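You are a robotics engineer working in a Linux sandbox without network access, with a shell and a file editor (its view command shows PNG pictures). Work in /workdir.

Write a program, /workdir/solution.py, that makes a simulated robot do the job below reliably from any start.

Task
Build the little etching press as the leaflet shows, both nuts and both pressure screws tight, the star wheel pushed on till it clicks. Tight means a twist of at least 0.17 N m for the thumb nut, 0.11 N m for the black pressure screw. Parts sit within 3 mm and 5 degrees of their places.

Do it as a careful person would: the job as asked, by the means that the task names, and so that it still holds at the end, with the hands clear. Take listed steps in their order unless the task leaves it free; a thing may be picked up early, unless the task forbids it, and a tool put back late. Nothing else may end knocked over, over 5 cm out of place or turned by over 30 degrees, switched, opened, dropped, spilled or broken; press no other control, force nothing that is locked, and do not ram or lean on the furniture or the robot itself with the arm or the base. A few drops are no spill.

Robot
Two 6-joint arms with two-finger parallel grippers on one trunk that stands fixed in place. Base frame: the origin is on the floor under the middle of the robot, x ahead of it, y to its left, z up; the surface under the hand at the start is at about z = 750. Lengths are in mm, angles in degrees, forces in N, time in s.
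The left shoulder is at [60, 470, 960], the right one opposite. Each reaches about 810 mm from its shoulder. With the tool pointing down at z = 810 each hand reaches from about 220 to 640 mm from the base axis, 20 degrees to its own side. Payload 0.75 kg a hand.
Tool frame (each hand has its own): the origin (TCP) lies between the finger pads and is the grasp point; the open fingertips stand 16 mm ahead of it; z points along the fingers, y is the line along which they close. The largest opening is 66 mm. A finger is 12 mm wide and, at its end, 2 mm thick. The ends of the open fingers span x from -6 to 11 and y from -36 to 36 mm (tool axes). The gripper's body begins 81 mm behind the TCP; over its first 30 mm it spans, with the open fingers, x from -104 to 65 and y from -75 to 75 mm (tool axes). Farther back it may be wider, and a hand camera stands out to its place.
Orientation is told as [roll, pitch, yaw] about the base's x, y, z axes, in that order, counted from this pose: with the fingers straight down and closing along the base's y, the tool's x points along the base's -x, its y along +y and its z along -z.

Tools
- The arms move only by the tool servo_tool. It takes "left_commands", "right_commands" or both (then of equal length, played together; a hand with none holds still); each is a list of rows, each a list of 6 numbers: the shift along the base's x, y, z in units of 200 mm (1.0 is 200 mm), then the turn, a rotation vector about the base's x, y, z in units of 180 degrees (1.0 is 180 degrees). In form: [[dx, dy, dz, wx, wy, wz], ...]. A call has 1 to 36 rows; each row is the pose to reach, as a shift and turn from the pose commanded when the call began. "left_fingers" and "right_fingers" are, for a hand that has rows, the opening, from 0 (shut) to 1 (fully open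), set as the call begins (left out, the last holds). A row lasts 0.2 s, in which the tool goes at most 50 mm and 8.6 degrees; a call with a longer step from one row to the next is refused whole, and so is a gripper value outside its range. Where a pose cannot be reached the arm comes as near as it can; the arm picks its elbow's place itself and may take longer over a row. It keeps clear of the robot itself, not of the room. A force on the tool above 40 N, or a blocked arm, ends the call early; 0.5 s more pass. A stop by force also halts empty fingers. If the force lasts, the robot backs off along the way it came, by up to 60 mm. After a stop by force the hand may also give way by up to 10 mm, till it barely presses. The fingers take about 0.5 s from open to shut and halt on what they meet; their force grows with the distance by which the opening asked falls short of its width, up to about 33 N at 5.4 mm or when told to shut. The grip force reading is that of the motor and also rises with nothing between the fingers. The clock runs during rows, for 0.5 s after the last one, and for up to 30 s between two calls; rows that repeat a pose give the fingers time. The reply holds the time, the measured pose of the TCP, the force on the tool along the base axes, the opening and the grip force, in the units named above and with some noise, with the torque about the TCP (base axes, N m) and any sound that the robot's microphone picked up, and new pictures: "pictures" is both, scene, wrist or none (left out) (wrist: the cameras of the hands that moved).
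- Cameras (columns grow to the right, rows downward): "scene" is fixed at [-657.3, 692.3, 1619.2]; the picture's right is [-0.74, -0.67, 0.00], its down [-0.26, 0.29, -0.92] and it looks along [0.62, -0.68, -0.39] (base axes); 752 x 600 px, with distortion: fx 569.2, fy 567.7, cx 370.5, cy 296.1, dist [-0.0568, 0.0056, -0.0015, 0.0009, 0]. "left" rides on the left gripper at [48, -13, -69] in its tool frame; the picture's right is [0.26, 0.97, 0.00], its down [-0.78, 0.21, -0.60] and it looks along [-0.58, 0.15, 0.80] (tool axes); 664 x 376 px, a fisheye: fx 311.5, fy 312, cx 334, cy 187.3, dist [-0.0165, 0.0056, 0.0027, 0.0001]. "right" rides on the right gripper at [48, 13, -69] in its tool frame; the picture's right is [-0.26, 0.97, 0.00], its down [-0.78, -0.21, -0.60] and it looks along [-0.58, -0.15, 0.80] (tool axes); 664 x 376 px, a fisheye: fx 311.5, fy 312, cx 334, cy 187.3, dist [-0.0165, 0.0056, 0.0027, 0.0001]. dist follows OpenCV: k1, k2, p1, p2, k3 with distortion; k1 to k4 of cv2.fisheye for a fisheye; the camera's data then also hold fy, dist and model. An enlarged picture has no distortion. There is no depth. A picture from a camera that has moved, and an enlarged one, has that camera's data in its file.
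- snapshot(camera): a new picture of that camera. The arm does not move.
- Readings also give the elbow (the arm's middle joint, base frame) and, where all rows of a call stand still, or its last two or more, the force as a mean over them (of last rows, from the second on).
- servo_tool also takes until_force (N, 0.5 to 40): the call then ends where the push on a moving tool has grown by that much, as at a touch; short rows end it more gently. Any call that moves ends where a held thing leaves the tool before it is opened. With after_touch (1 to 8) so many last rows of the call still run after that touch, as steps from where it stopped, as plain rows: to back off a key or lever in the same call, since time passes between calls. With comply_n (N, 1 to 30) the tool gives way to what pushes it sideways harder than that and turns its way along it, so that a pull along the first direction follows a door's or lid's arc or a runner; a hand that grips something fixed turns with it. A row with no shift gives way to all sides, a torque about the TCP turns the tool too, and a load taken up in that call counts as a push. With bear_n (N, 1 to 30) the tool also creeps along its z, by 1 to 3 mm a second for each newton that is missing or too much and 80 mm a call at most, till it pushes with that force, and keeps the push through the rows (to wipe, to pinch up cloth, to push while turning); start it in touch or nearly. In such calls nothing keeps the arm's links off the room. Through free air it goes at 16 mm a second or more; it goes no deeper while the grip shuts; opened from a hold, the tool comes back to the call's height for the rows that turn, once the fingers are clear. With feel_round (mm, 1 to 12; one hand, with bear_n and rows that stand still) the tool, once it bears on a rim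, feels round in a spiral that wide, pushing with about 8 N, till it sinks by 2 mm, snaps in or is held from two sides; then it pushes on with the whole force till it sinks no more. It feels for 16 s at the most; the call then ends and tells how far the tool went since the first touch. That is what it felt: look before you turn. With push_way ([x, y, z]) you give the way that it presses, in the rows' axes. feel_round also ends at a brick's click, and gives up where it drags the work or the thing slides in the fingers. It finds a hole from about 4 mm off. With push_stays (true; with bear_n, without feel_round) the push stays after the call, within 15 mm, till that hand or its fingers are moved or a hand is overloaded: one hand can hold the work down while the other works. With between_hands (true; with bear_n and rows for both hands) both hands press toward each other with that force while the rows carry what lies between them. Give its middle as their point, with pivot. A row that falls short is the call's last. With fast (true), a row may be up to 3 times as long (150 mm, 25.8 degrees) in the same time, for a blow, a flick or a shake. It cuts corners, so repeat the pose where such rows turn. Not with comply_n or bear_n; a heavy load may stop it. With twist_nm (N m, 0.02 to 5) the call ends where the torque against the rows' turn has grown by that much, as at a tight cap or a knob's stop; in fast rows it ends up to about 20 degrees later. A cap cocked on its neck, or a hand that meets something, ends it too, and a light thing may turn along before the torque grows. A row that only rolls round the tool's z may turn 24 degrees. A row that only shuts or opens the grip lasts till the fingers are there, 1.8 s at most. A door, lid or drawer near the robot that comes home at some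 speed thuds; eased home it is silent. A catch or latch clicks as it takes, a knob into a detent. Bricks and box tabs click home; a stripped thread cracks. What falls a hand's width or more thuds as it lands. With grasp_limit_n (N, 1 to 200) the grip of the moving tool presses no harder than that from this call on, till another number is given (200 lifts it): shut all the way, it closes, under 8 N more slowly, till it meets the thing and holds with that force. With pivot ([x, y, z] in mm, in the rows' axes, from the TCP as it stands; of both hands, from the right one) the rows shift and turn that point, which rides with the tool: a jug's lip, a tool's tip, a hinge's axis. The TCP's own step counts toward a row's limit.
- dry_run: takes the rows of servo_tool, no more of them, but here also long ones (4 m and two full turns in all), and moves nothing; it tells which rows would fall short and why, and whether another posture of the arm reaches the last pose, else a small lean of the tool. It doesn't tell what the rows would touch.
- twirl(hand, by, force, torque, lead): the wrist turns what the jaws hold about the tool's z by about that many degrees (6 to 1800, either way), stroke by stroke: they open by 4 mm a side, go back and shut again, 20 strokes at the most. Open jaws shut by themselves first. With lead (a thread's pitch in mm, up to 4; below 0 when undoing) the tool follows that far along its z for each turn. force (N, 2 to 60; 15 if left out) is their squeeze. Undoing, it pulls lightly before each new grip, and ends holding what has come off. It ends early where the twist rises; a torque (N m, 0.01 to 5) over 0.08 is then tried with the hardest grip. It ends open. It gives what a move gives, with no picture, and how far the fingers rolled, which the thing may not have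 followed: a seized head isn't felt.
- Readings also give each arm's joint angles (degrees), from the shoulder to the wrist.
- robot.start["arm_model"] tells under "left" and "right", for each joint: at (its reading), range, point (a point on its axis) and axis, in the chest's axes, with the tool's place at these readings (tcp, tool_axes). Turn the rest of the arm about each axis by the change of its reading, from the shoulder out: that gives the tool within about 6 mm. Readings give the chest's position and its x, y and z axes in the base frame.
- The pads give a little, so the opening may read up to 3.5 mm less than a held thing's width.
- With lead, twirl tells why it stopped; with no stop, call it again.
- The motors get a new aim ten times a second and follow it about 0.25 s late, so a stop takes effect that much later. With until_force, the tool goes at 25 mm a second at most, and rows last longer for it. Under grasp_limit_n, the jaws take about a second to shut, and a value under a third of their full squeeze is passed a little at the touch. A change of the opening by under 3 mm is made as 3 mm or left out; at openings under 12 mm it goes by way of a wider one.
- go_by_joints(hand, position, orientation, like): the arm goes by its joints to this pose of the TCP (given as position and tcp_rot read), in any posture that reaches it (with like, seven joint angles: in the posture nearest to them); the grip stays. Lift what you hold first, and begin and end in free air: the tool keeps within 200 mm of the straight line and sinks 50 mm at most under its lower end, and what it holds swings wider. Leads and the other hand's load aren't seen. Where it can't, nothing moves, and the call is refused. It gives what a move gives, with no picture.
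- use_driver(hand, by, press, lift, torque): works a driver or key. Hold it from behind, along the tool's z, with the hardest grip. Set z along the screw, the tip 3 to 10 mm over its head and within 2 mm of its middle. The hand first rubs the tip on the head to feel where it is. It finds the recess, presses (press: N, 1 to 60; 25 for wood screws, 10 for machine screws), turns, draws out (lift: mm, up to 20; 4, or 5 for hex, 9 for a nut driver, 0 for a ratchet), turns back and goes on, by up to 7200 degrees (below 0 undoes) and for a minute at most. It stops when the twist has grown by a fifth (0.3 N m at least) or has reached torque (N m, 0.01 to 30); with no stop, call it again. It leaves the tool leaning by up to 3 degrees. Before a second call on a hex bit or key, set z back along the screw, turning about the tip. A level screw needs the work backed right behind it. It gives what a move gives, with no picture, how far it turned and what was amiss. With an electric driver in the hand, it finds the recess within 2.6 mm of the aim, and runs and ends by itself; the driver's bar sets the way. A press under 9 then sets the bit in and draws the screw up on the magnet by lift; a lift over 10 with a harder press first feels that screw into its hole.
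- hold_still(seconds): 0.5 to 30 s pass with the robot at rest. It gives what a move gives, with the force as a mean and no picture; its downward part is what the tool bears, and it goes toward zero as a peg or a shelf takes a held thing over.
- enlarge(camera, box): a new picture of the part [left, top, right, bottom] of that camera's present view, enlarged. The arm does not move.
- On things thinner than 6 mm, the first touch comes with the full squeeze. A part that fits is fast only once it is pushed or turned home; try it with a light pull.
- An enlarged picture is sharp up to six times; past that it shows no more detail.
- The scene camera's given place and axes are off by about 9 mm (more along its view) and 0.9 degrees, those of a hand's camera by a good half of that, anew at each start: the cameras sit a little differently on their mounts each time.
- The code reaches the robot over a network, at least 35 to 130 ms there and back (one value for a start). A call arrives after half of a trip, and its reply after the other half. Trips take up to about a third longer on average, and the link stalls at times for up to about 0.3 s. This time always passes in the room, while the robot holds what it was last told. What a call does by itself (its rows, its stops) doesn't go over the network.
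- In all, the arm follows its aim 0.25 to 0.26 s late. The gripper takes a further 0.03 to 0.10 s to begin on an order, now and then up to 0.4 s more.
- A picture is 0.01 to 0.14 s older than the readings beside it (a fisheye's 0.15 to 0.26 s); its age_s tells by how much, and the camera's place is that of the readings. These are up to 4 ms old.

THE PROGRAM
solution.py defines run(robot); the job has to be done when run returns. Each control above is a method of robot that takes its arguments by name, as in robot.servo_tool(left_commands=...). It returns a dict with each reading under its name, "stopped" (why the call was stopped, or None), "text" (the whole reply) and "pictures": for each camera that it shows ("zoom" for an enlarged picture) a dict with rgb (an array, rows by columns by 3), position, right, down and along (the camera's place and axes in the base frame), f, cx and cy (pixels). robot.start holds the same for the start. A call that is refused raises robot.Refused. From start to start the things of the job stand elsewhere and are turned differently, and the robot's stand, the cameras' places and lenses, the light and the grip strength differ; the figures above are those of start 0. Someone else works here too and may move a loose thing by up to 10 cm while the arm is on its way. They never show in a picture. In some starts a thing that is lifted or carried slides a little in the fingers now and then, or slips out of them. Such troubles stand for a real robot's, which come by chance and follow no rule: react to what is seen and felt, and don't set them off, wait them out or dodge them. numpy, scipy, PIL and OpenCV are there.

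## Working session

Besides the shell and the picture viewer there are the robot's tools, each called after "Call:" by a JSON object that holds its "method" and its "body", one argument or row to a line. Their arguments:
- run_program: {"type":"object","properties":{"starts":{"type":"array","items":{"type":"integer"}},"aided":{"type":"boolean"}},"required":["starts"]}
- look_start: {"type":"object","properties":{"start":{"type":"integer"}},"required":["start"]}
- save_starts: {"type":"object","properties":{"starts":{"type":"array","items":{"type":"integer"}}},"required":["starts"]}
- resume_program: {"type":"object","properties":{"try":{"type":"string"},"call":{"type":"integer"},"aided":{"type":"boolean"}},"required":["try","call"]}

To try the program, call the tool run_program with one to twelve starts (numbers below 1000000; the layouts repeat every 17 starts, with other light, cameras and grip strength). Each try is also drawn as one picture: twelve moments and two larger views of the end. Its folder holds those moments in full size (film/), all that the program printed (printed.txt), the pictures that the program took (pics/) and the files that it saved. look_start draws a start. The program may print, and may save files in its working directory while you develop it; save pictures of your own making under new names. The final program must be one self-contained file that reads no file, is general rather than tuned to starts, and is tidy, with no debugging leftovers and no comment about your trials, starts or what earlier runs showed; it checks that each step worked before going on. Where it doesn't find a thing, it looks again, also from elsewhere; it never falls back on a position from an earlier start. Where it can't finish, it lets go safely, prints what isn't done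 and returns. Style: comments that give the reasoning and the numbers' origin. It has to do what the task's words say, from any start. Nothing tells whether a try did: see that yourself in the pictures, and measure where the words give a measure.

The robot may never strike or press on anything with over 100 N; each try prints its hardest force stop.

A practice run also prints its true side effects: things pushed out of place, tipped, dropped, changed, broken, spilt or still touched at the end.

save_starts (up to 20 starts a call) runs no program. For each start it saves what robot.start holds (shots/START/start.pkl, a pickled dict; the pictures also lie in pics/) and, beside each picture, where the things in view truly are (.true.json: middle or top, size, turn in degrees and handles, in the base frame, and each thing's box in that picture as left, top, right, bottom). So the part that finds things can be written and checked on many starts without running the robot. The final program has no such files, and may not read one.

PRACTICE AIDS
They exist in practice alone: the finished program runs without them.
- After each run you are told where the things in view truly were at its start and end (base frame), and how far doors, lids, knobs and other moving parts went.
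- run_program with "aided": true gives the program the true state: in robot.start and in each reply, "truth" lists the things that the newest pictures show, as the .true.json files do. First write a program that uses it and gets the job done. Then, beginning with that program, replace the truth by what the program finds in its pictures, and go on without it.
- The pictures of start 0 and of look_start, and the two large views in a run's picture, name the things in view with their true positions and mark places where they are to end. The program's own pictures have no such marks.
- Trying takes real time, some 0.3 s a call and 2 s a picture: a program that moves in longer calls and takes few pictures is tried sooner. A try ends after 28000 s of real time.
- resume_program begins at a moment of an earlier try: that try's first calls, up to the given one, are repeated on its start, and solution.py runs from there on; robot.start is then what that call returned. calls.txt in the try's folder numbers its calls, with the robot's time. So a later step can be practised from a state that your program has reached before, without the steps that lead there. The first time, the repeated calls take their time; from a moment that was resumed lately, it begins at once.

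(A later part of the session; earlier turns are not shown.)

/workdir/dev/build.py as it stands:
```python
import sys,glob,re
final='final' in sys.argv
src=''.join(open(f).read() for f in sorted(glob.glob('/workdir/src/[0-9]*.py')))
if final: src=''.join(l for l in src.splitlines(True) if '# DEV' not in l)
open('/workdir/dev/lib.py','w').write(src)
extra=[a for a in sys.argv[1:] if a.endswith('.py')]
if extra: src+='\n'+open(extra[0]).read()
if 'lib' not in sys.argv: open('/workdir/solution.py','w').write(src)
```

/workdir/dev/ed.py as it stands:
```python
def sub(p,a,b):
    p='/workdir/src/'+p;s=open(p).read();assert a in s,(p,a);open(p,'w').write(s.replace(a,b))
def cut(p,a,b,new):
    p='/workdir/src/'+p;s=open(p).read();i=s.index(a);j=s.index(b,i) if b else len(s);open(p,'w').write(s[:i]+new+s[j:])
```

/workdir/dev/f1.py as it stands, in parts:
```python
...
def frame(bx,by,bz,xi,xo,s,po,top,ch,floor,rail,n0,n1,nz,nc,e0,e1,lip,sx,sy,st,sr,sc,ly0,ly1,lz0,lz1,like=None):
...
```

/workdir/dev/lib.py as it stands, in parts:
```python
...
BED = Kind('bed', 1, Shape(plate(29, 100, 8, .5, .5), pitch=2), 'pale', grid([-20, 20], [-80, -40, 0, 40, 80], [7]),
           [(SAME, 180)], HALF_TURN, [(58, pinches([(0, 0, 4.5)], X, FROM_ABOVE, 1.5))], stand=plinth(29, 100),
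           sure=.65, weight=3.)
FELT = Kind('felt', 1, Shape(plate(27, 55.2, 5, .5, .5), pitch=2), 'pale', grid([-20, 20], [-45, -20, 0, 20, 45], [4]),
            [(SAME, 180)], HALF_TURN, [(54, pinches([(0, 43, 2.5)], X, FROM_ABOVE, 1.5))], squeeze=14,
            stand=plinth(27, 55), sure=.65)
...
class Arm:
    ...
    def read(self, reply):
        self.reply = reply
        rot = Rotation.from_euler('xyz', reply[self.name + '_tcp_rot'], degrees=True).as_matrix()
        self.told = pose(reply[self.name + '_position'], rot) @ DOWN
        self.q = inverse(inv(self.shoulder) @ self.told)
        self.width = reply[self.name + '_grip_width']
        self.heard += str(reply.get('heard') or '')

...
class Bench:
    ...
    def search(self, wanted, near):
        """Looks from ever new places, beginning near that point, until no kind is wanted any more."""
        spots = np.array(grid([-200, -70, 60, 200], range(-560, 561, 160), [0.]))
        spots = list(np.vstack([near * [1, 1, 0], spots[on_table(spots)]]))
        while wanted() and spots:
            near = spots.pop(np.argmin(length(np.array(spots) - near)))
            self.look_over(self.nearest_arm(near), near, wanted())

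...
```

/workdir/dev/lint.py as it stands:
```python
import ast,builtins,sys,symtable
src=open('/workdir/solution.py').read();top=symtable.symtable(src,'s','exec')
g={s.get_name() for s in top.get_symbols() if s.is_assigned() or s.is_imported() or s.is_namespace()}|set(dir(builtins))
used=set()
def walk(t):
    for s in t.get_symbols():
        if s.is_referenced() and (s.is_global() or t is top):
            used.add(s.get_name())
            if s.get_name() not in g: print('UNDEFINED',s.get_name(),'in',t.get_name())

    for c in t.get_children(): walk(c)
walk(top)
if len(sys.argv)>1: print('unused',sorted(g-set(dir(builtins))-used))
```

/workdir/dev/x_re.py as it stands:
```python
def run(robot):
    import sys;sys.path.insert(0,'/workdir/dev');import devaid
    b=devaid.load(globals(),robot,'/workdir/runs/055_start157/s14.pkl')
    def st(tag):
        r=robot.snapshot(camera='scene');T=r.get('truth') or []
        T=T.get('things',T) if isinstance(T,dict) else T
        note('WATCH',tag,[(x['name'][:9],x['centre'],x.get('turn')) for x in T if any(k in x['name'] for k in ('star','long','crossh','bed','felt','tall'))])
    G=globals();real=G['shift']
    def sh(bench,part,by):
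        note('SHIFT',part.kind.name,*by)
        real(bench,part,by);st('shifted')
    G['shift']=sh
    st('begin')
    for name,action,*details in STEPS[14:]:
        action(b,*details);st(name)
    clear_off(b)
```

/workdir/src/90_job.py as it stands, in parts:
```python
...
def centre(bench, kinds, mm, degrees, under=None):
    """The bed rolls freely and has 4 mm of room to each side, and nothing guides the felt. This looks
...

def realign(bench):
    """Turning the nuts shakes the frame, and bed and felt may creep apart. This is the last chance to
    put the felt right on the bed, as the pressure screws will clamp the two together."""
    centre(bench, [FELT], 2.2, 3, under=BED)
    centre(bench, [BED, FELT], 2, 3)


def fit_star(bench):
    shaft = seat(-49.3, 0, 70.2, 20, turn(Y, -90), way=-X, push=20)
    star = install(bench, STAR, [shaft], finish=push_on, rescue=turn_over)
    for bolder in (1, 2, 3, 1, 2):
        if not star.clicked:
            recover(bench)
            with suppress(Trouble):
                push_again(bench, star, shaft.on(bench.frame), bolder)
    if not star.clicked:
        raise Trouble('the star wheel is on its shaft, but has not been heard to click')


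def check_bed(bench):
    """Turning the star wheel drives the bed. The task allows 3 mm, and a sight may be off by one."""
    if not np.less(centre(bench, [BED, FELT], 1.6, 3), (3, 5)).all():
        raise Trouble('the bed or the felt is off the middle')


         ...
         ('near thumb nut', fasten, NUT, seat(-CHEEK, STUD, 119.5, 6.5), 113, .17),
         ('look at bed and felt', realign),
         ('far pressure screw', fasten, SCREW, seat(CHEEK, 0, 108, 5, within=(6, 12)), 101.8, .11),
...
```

```bash
cd /workdir; grep -n "WATCH\|SHIFT\|gauge\|centred\|hold\|rocked\|sight" runs/056_start157/notes.txt | cut -c1-330
```

```text
1:2| WATCH begin [('tall bear', [543.0, -150.0, 852.0], None), ('tall bear', [466.0, -151.0, 852.0], None), ('long-shaf', [495.0, -150.0, 835.0], None), ('little pr', [506.0, -150.0, 811.0], None), ('felt pad', [502.0, -151.0, 818.0], None), ('crosshead', [504.0, -151.0, 873.0], None), ('little st', [562.0, -395.0, 778.0], None)
6:2|   sight bed 2.11 1.41 -0.44 216
7:2|   gauge bed 2.11 1.41 -0.44
16:5|   sight felt -2.23 0.18 2.95 274
17:5|   gauge felt -2.23 0.18 2.95
18:5| SHIFT felt 4.34 1.23 -3.39
37:7| WATCH shifted [('tall bear', [544.0, -151.0, 852.0], None), ('tall bear', [466.0, -151.0, 852.0], None), ('long-shaf', [496.0, -151.0, 835.0], None), ('little pr', [507.0, -149.0, 811.0], None), ('felt pad', [505.0, -149.0, 818.0], None), ('crosshead', [504.0, -151.0, 873.0], None), ('little st', [562.0, -395.0, 778.0], No
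42:7|   sight bed 2.01 1.11 -1.65 311
43:7|   gauge bed 2.01 1.11 -1.65
48:8|   sight felt 0.65 2.19 -0.55 185
53:10|   sight felt -0.01 2.08 -0.09 375
54:10|   gauge felt -0.01 2.08 -0.09
55:10|   centred ['felt'] 1 2.24 1.56
60:11|   sight bed 1.25 2.02 -1.44 466
61:11|   gauge bed 1.25 2.02 -1.44
66:13|   sight felt -0.05 1.97 -0.1 375
67:13|   gauge felt -0.05 1.97 -0.1
68:13| SHIFT bed -0.6 -1.99 0.77
82:14| WATCH shifted [('tall bear', [543.0, -150.0, 852.0], None), ('tall bear', [466.0, -151.0, 852.0], None), ('long-shaf', [495.0, -150.0, 835.0], None), ('little pr', [506.0, -148.0, 811.0], None), ('felt pad', [504.0, -148.0, 818.0], None), ('crosshead', [504.0, -151.0, 873.0], None), ('little st', [562.0, -395.0, 778.0], N
87:15|   sight bed 1.16 -0.48 -1.01 429
88:15|   gauge bed 1.16 -0.48 -1.01
93:17|   sight felt -0.77 2.68 0.14 285
94:17|   gauge felt -0.77 2.68 0.14
95:17| SHIFT bed -0.19 -1.1 0.43
110:18| WATCH shifted [('tall bear', [543.0, -150.0, 852.0], None), ('tall bear', [466.0, -150.0, 852.0], None), ('long-shaf', [495.0, -150.0, 835.0], None), ('little pr', [505.0, -151.0, 811.0], None), ('felt pad', [503.0, -150.0, 818.0], None), ('crosshead', [504.0, -151.0, 873.0], None), ('little st', [562.0, -395.0, 778.0], 
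115:19|   sight bed 1.02 -0.19 -1.05 400
116:19|   gauge bed 1.02 -0.19 -1.05
121:20|   sight felt -1.12 0.39 0.27 294
122:20|   gauge felt -1.12 0.39 0.27
123:20|   centred ['bed', 'felt'] 2 1.19 1.05
124:20| WATCH look at bed and felt [('tall bear', [543.0, -150.0, 852.0], None), ('tall bear', [466.0, -150.0, 852.0], None), ('long-shaf', [495.0, -150.0, 835.0], None), ('little pr', [505.0, -151.0, 811.0], None), ('felt pad', [503.0, -150.0, 818.0], None), ('crosshead', [504.0, -151.0, 873.0], None), ('little st', [562.0, -39
279:33| WATCH far pressure screw [('tall bear', [543.0, -150.0, 852.0], None), ('tall bear', [466.0, -151.0, 852.0], None), ('long-shaf', [494.0, -150.0, 835.0], None), ('little pr', [506.0, -151.0, 811.0], None), ('felt pad', [502.0, -151.0, 818.0], None), ('crosshead', [504.0, -151.0, 873.0], None), ('little st', [562.0, -395.
375:42| WATCH near pressure screw [('tall bear', [466.0, -151.0, 852.0], None), ('long-shaf', [493.0, -151.0, 835.0], None), ('little pr', [506.0, -151.0, 811.0], None), ('felt pad', [502.0, -151.0, 818.0], None), ('crosshead', [504.0, -151.0, 873.0], None), ('little st', [562.0, -395.0, 778.0], None)]
406:44| hold 29 2.39 57.87
407:44| holding -4.18 15.06 57.87
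410:45|     rocked [20.   -0.01  0.  ] 2 -3.77  19.4 [-13.4   5.1  -7.6]
416:45|     rocked [24.   -0.01  0.  ] 2 -5.32 snap 19.8 [-18.2   6.1  -6.5]
420:46| WATCH star wheel [('tall bear', [466.0, -151.0, 852.0], None), ('long-shaf', [496.0, -151.0, 835.0], None), ('little pr', [507.0, -151.0, 811.0], None), ('felt pad', [503.0, -151.0, 818.0], None), ('crosshead', [505.0, -151.0, 873.0], None), ('little st', [437.0, -151.0, 835.0], None)]
425:47|   sight bed 1.71 -0.3 -0.57 571
426:47|   gauge bed 1.71 -0.3 -0.57
431:48|   sight felt -1.08 -0.74 2.78 266
432:48|   gauge felt -1.08 -0.74 2.78
433:48| SHIFT bed -0.31 0.52 -1.11
448:50| WATCH shifted [('tall bear', [545.0, -150.0, 852.0], None), ('tall bear', [467.0, -151.0, 852.0], None), ('long-shaf', [496.0, -150.0, 835.0], None), ('little pr', [507.0, -150.0, 811.0], None), ('felt pad', [504.0, -150.0, 818.0], None), ('crosshead', [505.0, -151.0, 873.0], None), ('little st', [438.0, -150.0, 835.0], 
453:51|   sight bed 2.04 0.41 -2.75 242
454:51|   gauge bed 2.04 0.41 -2.75
459:51|   sight felt -1.91 0.27 1.19 195
464:54|   sight felt -1.85 0.33 0.89 439
465:54|   gauge felt -1.85 0.33 0.89
466:54| SHIFT bed -0.09 -0.37 0.93
476:55| WATCH shifted [('tall bear', [544.0, -150.0, 852.0], None), ('tall bear', [466.0, -151.0, 852.0], None), ('long-shaf', [496.0, -151.0, 835.0], None), ('little pr', [507.0, -150.0, 811.0], None), ('felt pad', [503.0, -151.0, 818.0], None), ('crosshead', [505.0, -151.0, 873.0], None), ('little st', [438.0, -151.0, 835.0], 
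481:56|   sight bed 1.61 -0.15 -2.11 234
482:56|   gauge bed 1.61 -0.15 -2.11
487:57|   sight felt -2.48 -0.12 1.83 194
492:58|   sight felt -2.05 -0.27 1.4 261
493:58|   gauge felt -2.05 -0.27 1.4
494:58|   centred ['bed', 'felt'] 2 2.07 2.11
495:58| WATCH last look at bed and felt [('tall bear', [466.0, -151.0, 852.0], None), ('long-shaf', [496.0, -151.0, 835.0], None), ('little pr', [507.0, -150.0, 811.0], None), ('felt pad', [503.0, -151.0, 818.0], None), ('crosshead', [505.0, -151.0, 873.0], None), ('little st', [438.0, -151.0, 835.0], None)]
```

```bash
cd /workdir; cat > dev/g1.py <<'E'
import glob,re,numpy as np
np.set_printoptions(precision=1,suppress=True,linewidth=200,sign=' ',floatmode='fixed')
for d in sorted(glob.glob('runs/05[45]_start*')):
    L=open(d+'/notes.txt').read().split('\n')
    stage=None;last={};out=[];first={}
    for l in L:
        m=re.search(r'gauge (\w+) (\S+) (\S+) (\S+)',l)
        if m:
            last[m[1]]=np.array(m.groups()[1:],float);first.setdefault(m[1],last[m[1]])
        m=re.search(r'SAVED (felt|look at bed|last look)',l)
        if m:
            if m[1]!='felt': out.append(('<',first['felt']-first['bed'],first['bed']))
            out.append((m[1][:4],last['felt']-last['bed'],last['bed']))
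        if 'SAVED' in l: first={}
    s=int(d.split('start')[1])
    print(d[5:],s%17,' '.join(f'{a}{b}' for a,b,c in out if a!='<'), '| bed x', [float(c[0]) for a,b,c in out])
E
python dev/g1.py
```

```text
054_start119 0 felt[-0.1  0.3  0.1] look[-0.6  0.3  0.6] last[-0.3  0.3  0.7] | bed x [1.4, 3.36, 1.97, 2.52, 1.64]
054_start120 1 felt[ 0.0  0.2  0.3] look[ 1.9 -0.1  1.0] last[ 1.8 -0.1  0.5] | bed x [1.03, 1.11, -2.1, -1.08, -1.08]
054_start121 2 felt[-0.1 -0.7 -1.1] look[ 0.6  0.7 -0.6] last[ 0.8 -1.0 -0.6] | bed x [0.62, -0.17, -0.17, 1.08, 0.5]
054_start122 3 felt[-0.4  1.1  0.7] look[-0.2  1.8  0.8] last[-0.3  1.2  1.1] | bed x [-0.49, -0.55, -0.55, 0.35, 0.35]
054_start123 4 felt[-0.4  0.9  0.1] look[-0.2  1.5  0.3] last[ 0.2 -0.1 -0.2] | bed x [-0.08, -0.09, -0.09, 0.86, 0.86]
054_start124 5 felt[ 0.0  0.6 -0.4] look[-1.2 -1.2 -1.2] last[ 0.1 -0.1 -0.8] | bed x [-0.24, 1.11, 1.11, 0.08, 0.08]
054_start125 6 felt[-0.5  0.7  0.1] look[-0.6  1.7  0.7] last[-0.5  0.9  0.0] | bed x [0.29, -0.01, -0.01, 0.45, 0.45]
054_start126 7 felt[ 0.6 -2.0 -0.3] look[-0.2 -1.1 -0.4] last[-0.6 -1.6 -0.1] | bed x [-0.07, -0.12, -0.12, 0.78, 0.78]
054_start127 8 felt[-1.3 -0.1 -0.1] look[-0.8 -1.1  0.4] last[-1.1 -1.4  0.3] | bed x [0.09, 1.01, 1.01, 1.35, 0.16]
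054_start128 9 felt[ 0.5  0.7 -0.7] look[-0.0  1.1 -0.8] last[ 1.9  0.6 -0.2] | bed x [0.19, 0.6, 0.6, 0.44, -1.54]
054_start129 10 felt[-0.5  0.2 -0.5] look[-0.7  0.6 -0.4] last[ 0.4  0.7 -0.6] | bed x [-0.26, 0.92, 0.92, 0.26, 0.26]
054_start130 11 felt[-0.3  0.0  0.4] look[ 0.5 -0.2 -0.1] last[ 0.9 -0.4  0.0] | bed x [1.25, 0.42, 0.42, 1.6, 0.03]
055_start131 12 felt[-1.6 -0.1 -1.4] look[-1.5  0.2 -1.5] last[-0.2  0.8 -1.4] | bed x [0.45, 1.37, 1.37, 0.57, 0.57]
055_start132 13 felt[ 0.3  0.1  0.8] look[ 1.0  1.5  0.8] last[ 0.3 -0.1  1.3] | bed x [0.26, -0.23, -0.23, 1.52, -1.32]
055_start133 14 felt[ 0.0  1.0  0.6] look[ 0.1  2.0  0.7] last[ 0.6  2.6  0.7] | bed x [-0.34, -0.47, -0.47, -0.06, -0.13]
055_start134 15 felt[ 0.6  0.1  0.0] look[ 0.3  0.4  0.1] last[ 1.1 -0.1 -0.1] | bed x [-0.12, -0.23, -0.23, 0.65, -0.47]
055_start135 16 felt[-1.1  0.3 -0.0] look[-0.8 -1.7 -0.3] last[ 0.5 -0.7  0.1] | bed x [-0.25, -0.17, -0.17, -0.59, -0.59]
055_start136 0 felt[ 0.0 -0.3 -0.2] look[-0.1 -1.6 -0.2] last[ 1.0  0.1 -0.8] | bed x [0.2, 0.7, 0.7, 0.35, -0.26]
055_start137 1 felt[-0.4  1.0  0.8] look[ 0.5  0.2  1.1] last[ 0.1  0.8  0.6] | bed x [0.27, 0.14, 0.14, 0.21, -0.65]
055_start140 4 felt[ 0.2  0.5  0.3] look[ 0.9 -0.6 -0.2] last[ 1.6 -1.1 -0.4] | bed x [0.6, 0.39, 0.39, 0.99, -1.0]
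055_start141 5 felt[-0.2  0.4  0.1] look[ 1.0  0.6  0.3] last[ 0.5  0.5  0.1] | bed x [0.26, 0.19, 0.19, -0.04, 0.2]
055_start145 9 felt[ 1.0  0.5  1.2] look[ 0.9 -0.4  0.5] last[ 0.9  0.6  0.3] | bed x [-0.04, 0.39, 0.39, 0.52, 0.73]
055_start153 0 felt[-0.4 -0.7  0.1] look[-0.7 -0.7  0.5] last[ 0.1 -0.8 -0.2] | bed x [0.83, 0.87, 0.87, 0.85, 0.85]
055_start157 4 felt[-1.2 -0.9  1.3] look[-4.1  1.5  3.7] last[-3.9 -2.0  4.3] | bed x [-0.14, 2.16, 1.49, 2.16, 2.16]
```

View /workdir/runs/056_start157/film.png

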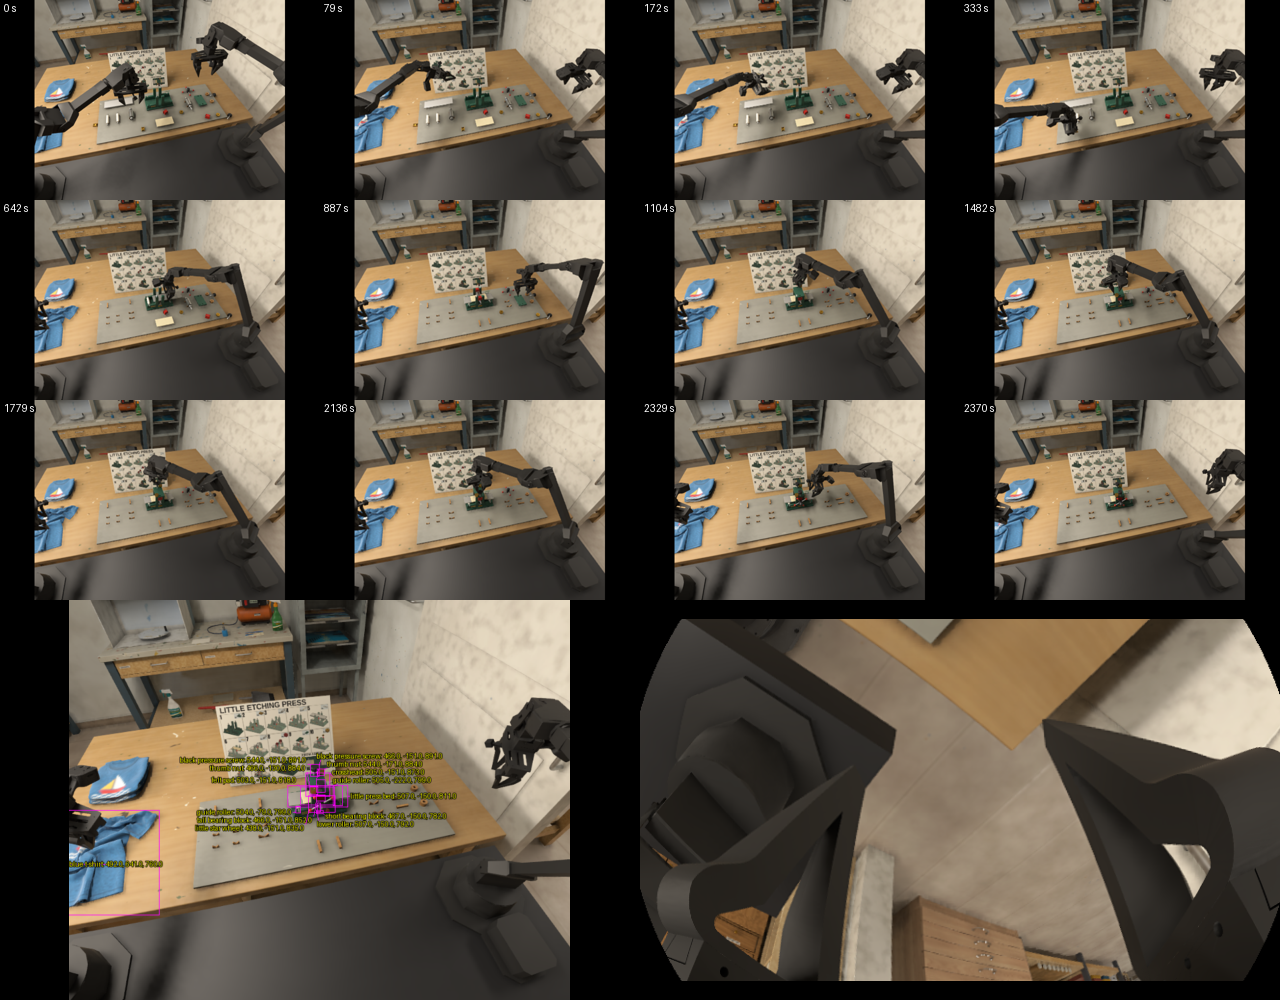

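```bash
cd /workdir/dev; cat > /tmp/e.py <<'E'
from ed import *
cut('90_job.py','def realign(bench):','def fit_star(bench):','')
sub('90_job.py','''def check_bed(bench):
    """Turning the star wheel drives the bed. The task allows 3 mm, and a sight may be off by one."""
    if not np.less(centre(bench, [BED, FELT], 1.6, 3), (3, 5)).all():
''','''def realign(bench, mm):
    """Turning nuts and screws shakes the frame and the star wheel drives the bed, so bed and felt may
    creep, together or apart. Gives how far off they are at last, from each other or in the frame."""
    return np.maximum(centre(bench, [FELT], 2.4, 3.5, under=BED), centre(bench, [BED, FELT], mm, 3))


def check_bed(bench):
    """The task allows 3 mm, and a sight may be off by one."""
    if not np.less(realign(bench, 1.6), (3, 5)).all():
''')
sub('90_job.py',"('look at bed and felt', realign),","('look at bed and felt', realign, 2),")
E
cat ed.py; PYTHONPATH=. python /tmp/e.py; sed -i 's/s14.pkl/s18.pkl/; s/STEPS\[14:\]/STEPS[18:]/' x_re.py; python build.py x_re.py; python lint.py; grep -n "def fit_star" -B6 -A28 ../src/90_job.py
```

```text
def sub(p,a,b):
    p='/workdir/src/'+p;s=open(p).read();assert a in s,(p,a);open(p,'w').write(s.replace(a,b))
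def cut(p,a,b,new):
    p='/workdir/src/'+p;s=open(p).read();i=s.index(a);j=s.index(b,i) if b else len(s);open(p,'w').write(s[:i]+new+s[j:])
111-    install(bench, FELT, [seat(0, 0, BED_HEIGHT + 9.5, 75, slide=4, within=(9, 8))]).level = BED_HEIGHT + 8
112-    centre(bench, [FELT], 1.3, 2, under=BED)
113-    if centre(bench, [BED, FELT], 1.5, 2.5)[0] > 5:
114-        raise Trouble('the felt cannot be brought to the middle')
115-
116-
117:def fit_star(bench):
118-    shaft = seat(-49.3, 0, 70.2, 20, turn(Y, -90), way=-X, push=20)
119-    star = install(bench, STAR, [shaft], finish=push_on, rescue=turn_over)
120-    for bolder in (1, 2, 3, 1, 2):
121-        if not star.clicked:
122-            recover(bench)
123-            with suppress(Trouble):
124-                push_again(bench, star, shaft.on(bench.frame), bolder)
125-    if not star.clicked:
126-        raise Trouble('the star wheel is on its shaft, but has not been heard to click')
127-
128-
129-def realign(bench, mm):
130-    """Turning nuts and screws shakes the frame and the star wheel drives the bed, so bed and felt may
131-    creep, together or apart. Gives how far off they are at last, from each other or in the frame."""
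132-    return np.maximum(centre(bench, [FELT], 2.4, 3.5, under=BED), centre(bench, [BED, FELT], mm, 3))
133-
134-
135-def check_bed(bench):
136-    """The task allows 3 mm, and a sight may be off by one."""
137-    if not np.less(realign(bench, 1.6), (3, 5)).all():
138-        raise Trouble('the bed or the felt is off the middle')
139-
140-
141-def secure_screw(bench):
142-    """A screw that lies with its head on the very edge of the board rolls off at the least jolt, and the
143-    table ends 35 mm farther on. So it is moved to a safe place before anything else is touched."""
144-    def head(screw):
145-        return at(screw.T, 42 * Z)
```

Call:
{"method": "resume_program", "body": {
  "try": "055_start157",
  "call": 1298,
  "aided": true
}}

```text
start 157: the program ran to its end; ended at 2471 s after 124 calls; force stops 0; side effects: none; picture: runs/057_start157/film.png
truly, at the start (base frame, mm): short bearing block middle [316.0, -9.0, 766.0], turned 178.0 degrees; tall bearing block middle [307.0, -431.0, 773.0], turned 57.0 degrees; guide roller middle [430.0, 140.0, 775.0], turned -90.0 degrees; short bearing block middle [418.0, 288.0, 756.0], turned 82.0 degrees; tall bearing block middle [404.0, -174.0, 773.0], turned 118.0 degrees; guide roller middle [430.0, 205.0, 775.0], turned -90.0 degrees; lower roller middle [435.0, 50.0, 782.0], turned -90.0 degrees; long-shafted roller middle [435.0, -350.0, 782.0], turned -90.0 degrees; little press bed middle [560.0, 130.0, 773.0], turned -90.0 degrees; felt pad middle [335.0, -150.0, 772.0], turned -90.0 degrees; crosshead middle [450.0, -445.0, 773.0], turned -90.0 degrees; thumb nut middle [383.0, -278.0, 767.0], turned 75.0 degrees; thumb nut middle [306.0, -507.0, 767.0], turned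 -109.0 degrees; black pressure screw middle [277.0, -574.0, 764.0], turned -144.0 degrees; black pressure screw middle [482.0, -561.0, 766.0], turned -158.0 degrees; little star wheel middle [562.0, -395.0, 778.0], turned -90.0 degrees
truly, at the end (base frame, mm): short bearing block middle [545.0, -151.0, 782.0], turned -90.0 degrees; tall bearing block middle [544.0, -150.0, 852.0], turned -90.0 degrees; guide roller middle [504.0, -78.0, 799.0], turned 90.0 degrees; short bearing block middle [467.0, -151.0, 782.0], turned 90.0 degrees; tall bearing block middle [466.0, -150.0, 852.0], turned -90.0 degrees; guide roller middle [505.0, -222.0, 799.0], turned -90.0 degrees; lower roller middle [507.0, -151.0, 792.0], turned -90.0 degrees; long-shafted roller middle [496.0, -150.0, 835.0], turned -90.0 degrees; little press bed middle [506.0, -150.0, 811.0], turned -91.0 degrees; felt pad middle [504.0, -150.0, 818.0], turned -89.0 degrees; crosshead middle [505.0, -151.0, 873.0], turned -90.0 degrees; thumb nut middle [466.0, -129.0, 884.0], turned 56.0 degrees; thumb nut middle [544.0, -171.0, 884.0], turned -19.0 degrees; black pressure screw middle [544.0, -151.0, 891.0], turned 32.0 degrees; black pressure screw middle [466.0, -151.0, 891.0], turned -165.0 degrees; little star wheel middle [437.0, -150.0, 835.0], turned -90.0 degrees
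```

```bash
cd /workdir; grep -n "WATCH\|SHIFT\|gauge\|centred\|roubl" runs/057_start157/notes.txt | cut -c1-290
```

```text
1:2| WATCH begin [('tall bear', [545.0, -150.0, 852.0], None), ('tall bear', [467.0, -150.0, 852.0], None), ('long-shaf', [497.0, -150.0, 835.0], None), ('little pr', [507.0, -150.0, 811.0], None), ('felt pad', [504.0, -152.0, 818.0], None), ('crosshead', [505.0, -151.0, 873.0], None), ('l
7:3|   gauge bed 2.33 1.37 -1.45
17:5|   gauge felt -1.59 -0.73 2.94
18:5| SHIFT felt 3.91 2.1 -4.38
38:8| WATCH shifted [('tall bear', [545.0, -150.0, 852.0], None), ('tall bear', [467.0, -150.0, 852.0], None), ('long-shaf', [497.0, -151.0, 835.0], None), ('little pr', [508.0, -148.0, 811.0], None), ('felt pad', [506.0, -149.0, 818.0], None), ('crosshead', [505.0, -151.0, 873.0], None), 
44:9|   gauge bed 2.41 2.91 -4.07
50:10|   gauge felt 0.58 2.2 -1.04
51:10|   centred ['felt'] 1 1.96 3.03
57:11|   gauge bed 2.45 2.85 -4.12
63:13|   gauge felt 0.6 2.21 -1.11
64:13| SHIFT bed -1.52 -2.53 2.62
79:14| WATCH shifted [('tall bear', [544.0, -151.0, 852.0], None), ('tall bear', [466.0, -150.0, 852.0], None), ('long-shaf', [496.0, -151.0, 835.0], None), ('little pr', [506.0, -149.0, 811.0], None), ('felt pad', [505.0, -149.0, 818.0], None), ('crosshead', [505.0, -151.0, 873.0], None),
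85:15|   gauge bed 0.93 1.74 -1.97
96:18|   gauge felt -0.13 1.36 0.75
97:18| SHIFT bed -0.4 -1.55 0.61
111:19| WATCH shifted [('tall bear', [545.0, -151.0, 852.0], None), ('tall bear', [467.0, -151.0, 852.0], None), ('long-shaf', [496.0, -151.0, 835.0], None), ('little pr', [506.0, -149.0, 811.0], None), ('felt pad', [505.0, -149.0, 818.0], None), ('crosshead', [505.0, -151.0, 873.0], None)
117:20|   gauge bed 1.1 1.67 -2.36
128:23|   gauge felt -0.19 2.22 0.08
129:23| SHIFT bed -0.46 -1.95 1.14
143:24| WATCH shifted [('tall bear', [544.0, -150.0, 852.0], None), ('tall bear', [466.0, -150.0, 852.0], None), ('long-shaf', [496.0, -150.0, 835.0], None), ('little pr', [506.0, -150.0, 811.0], None), ('felt pad', [504.0, -150.0, 818.0], None), ('crosshead', [505.0, -151.0, 873.0], None)
149:25|   gauge bed 0.4 0.34 -1.21
164:29|   gauge felt -1.33 0.58 1.2
165:29|   centred ['bed', 'felt'] 3 1.45 1.21
166:29| WATCH last look at bed and felt [('tall bear', [544.0, -150.0, 852.0], None), ('tall bear', [466.0, -150.0, 852.0], None), ('long-shaf', [496.0, -150.0, 835.0], None), ('little pr', [506.0, -150.0, 811.0], None), ('felt pad', [504.0, -150.0, 818.0], None), ('crosshead', [505.0, -15
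```

```bash
cd /workdir; cp -r src src_057; cd dev; python build.py final; python lint.py u; cd ..; wc solution.py; grep -n -i "DEV\|note(\|keep(\|truth\|devaid\|pickle\|open(\|workdir\|start [0-9]\|trial\|layout" solution.py; grep -n "^import\|^from\|print(" solution.py; awk 'length>120' solution.py | wc -l; python -c "import ast;ast.parse(open('solution.py').read())"; sed -n 1,30p solution.py
```

```text
unused ['run']
  2497  17481 130566 solution.py
338:    doubt holds the standard deviations of the expected pose (shift of its middle, turn), along `axes`.
1102:    trial = arm.rows(arm.aims(np.array([*path[::-1][::len(path) // 33 + 1][::-1], *then]))[0])
1103:    text = arm.ask('dry_run', **{arm.name + '_commands': trial})['text']
15:from contextlib import suppress
17:import numpy as np
18:import cv2
19:from scipy.ndimage import gaussian_filter1d
20:from scipy.spatial import ConvexHull
21:from scipy.spatial.transform import Rotation
2482:            print(f'The {arm.name} hand keeps the {arm.held.kind.name}, as it finds no safe place for it.')
2494:        print('The press is built.')
2496:        print(f'Stopped, as {trouble}. Not done:', ', '.join(step[0] for step in steps))
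0
"""Builds the little etching press in the order of its leaflet.

The arms are soft, and their readings are off by millimetres and degrees, while the parts fit to about
a millimetre. So the program trusts its hand cameras instead:

1. Each hand finds the press frame and looks at it from nine postures, which tells that arm's errors.
2. The hands look over the table, and find each part by fitting a model's edges to the pictures.
3. For each part a planner picks arm and grip, with stops on the board if no one grip serves. The part
   is looked at before it is taken, in the hand, and in its seat; what fails is tried again otherwise.
4. Nuts and screws are turned in strokes till the twist says that they are tight, and the star wheel is
   pushed till it is heard to click.

Lengths are in mm, angles in degrees, forces in N.
"""
from contextlib import suppress

import numpy as np
import cv2
from scipy.ndimage import gaussian_filter1d
from scipy.spatial import ConvexHull
from scipy.spatial.transform import Rotation

cv2.setNumThreads(1)

# ---------------------------------------------------------------------------------------------
# Poses are 4 x 4 matrices, in mm and degrees; most helpers also take stacks of them.
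# ---------------------------------------------------------------------------------------------
X, Y, Z = np.eye(3)
SAME = np.eye(4)
```

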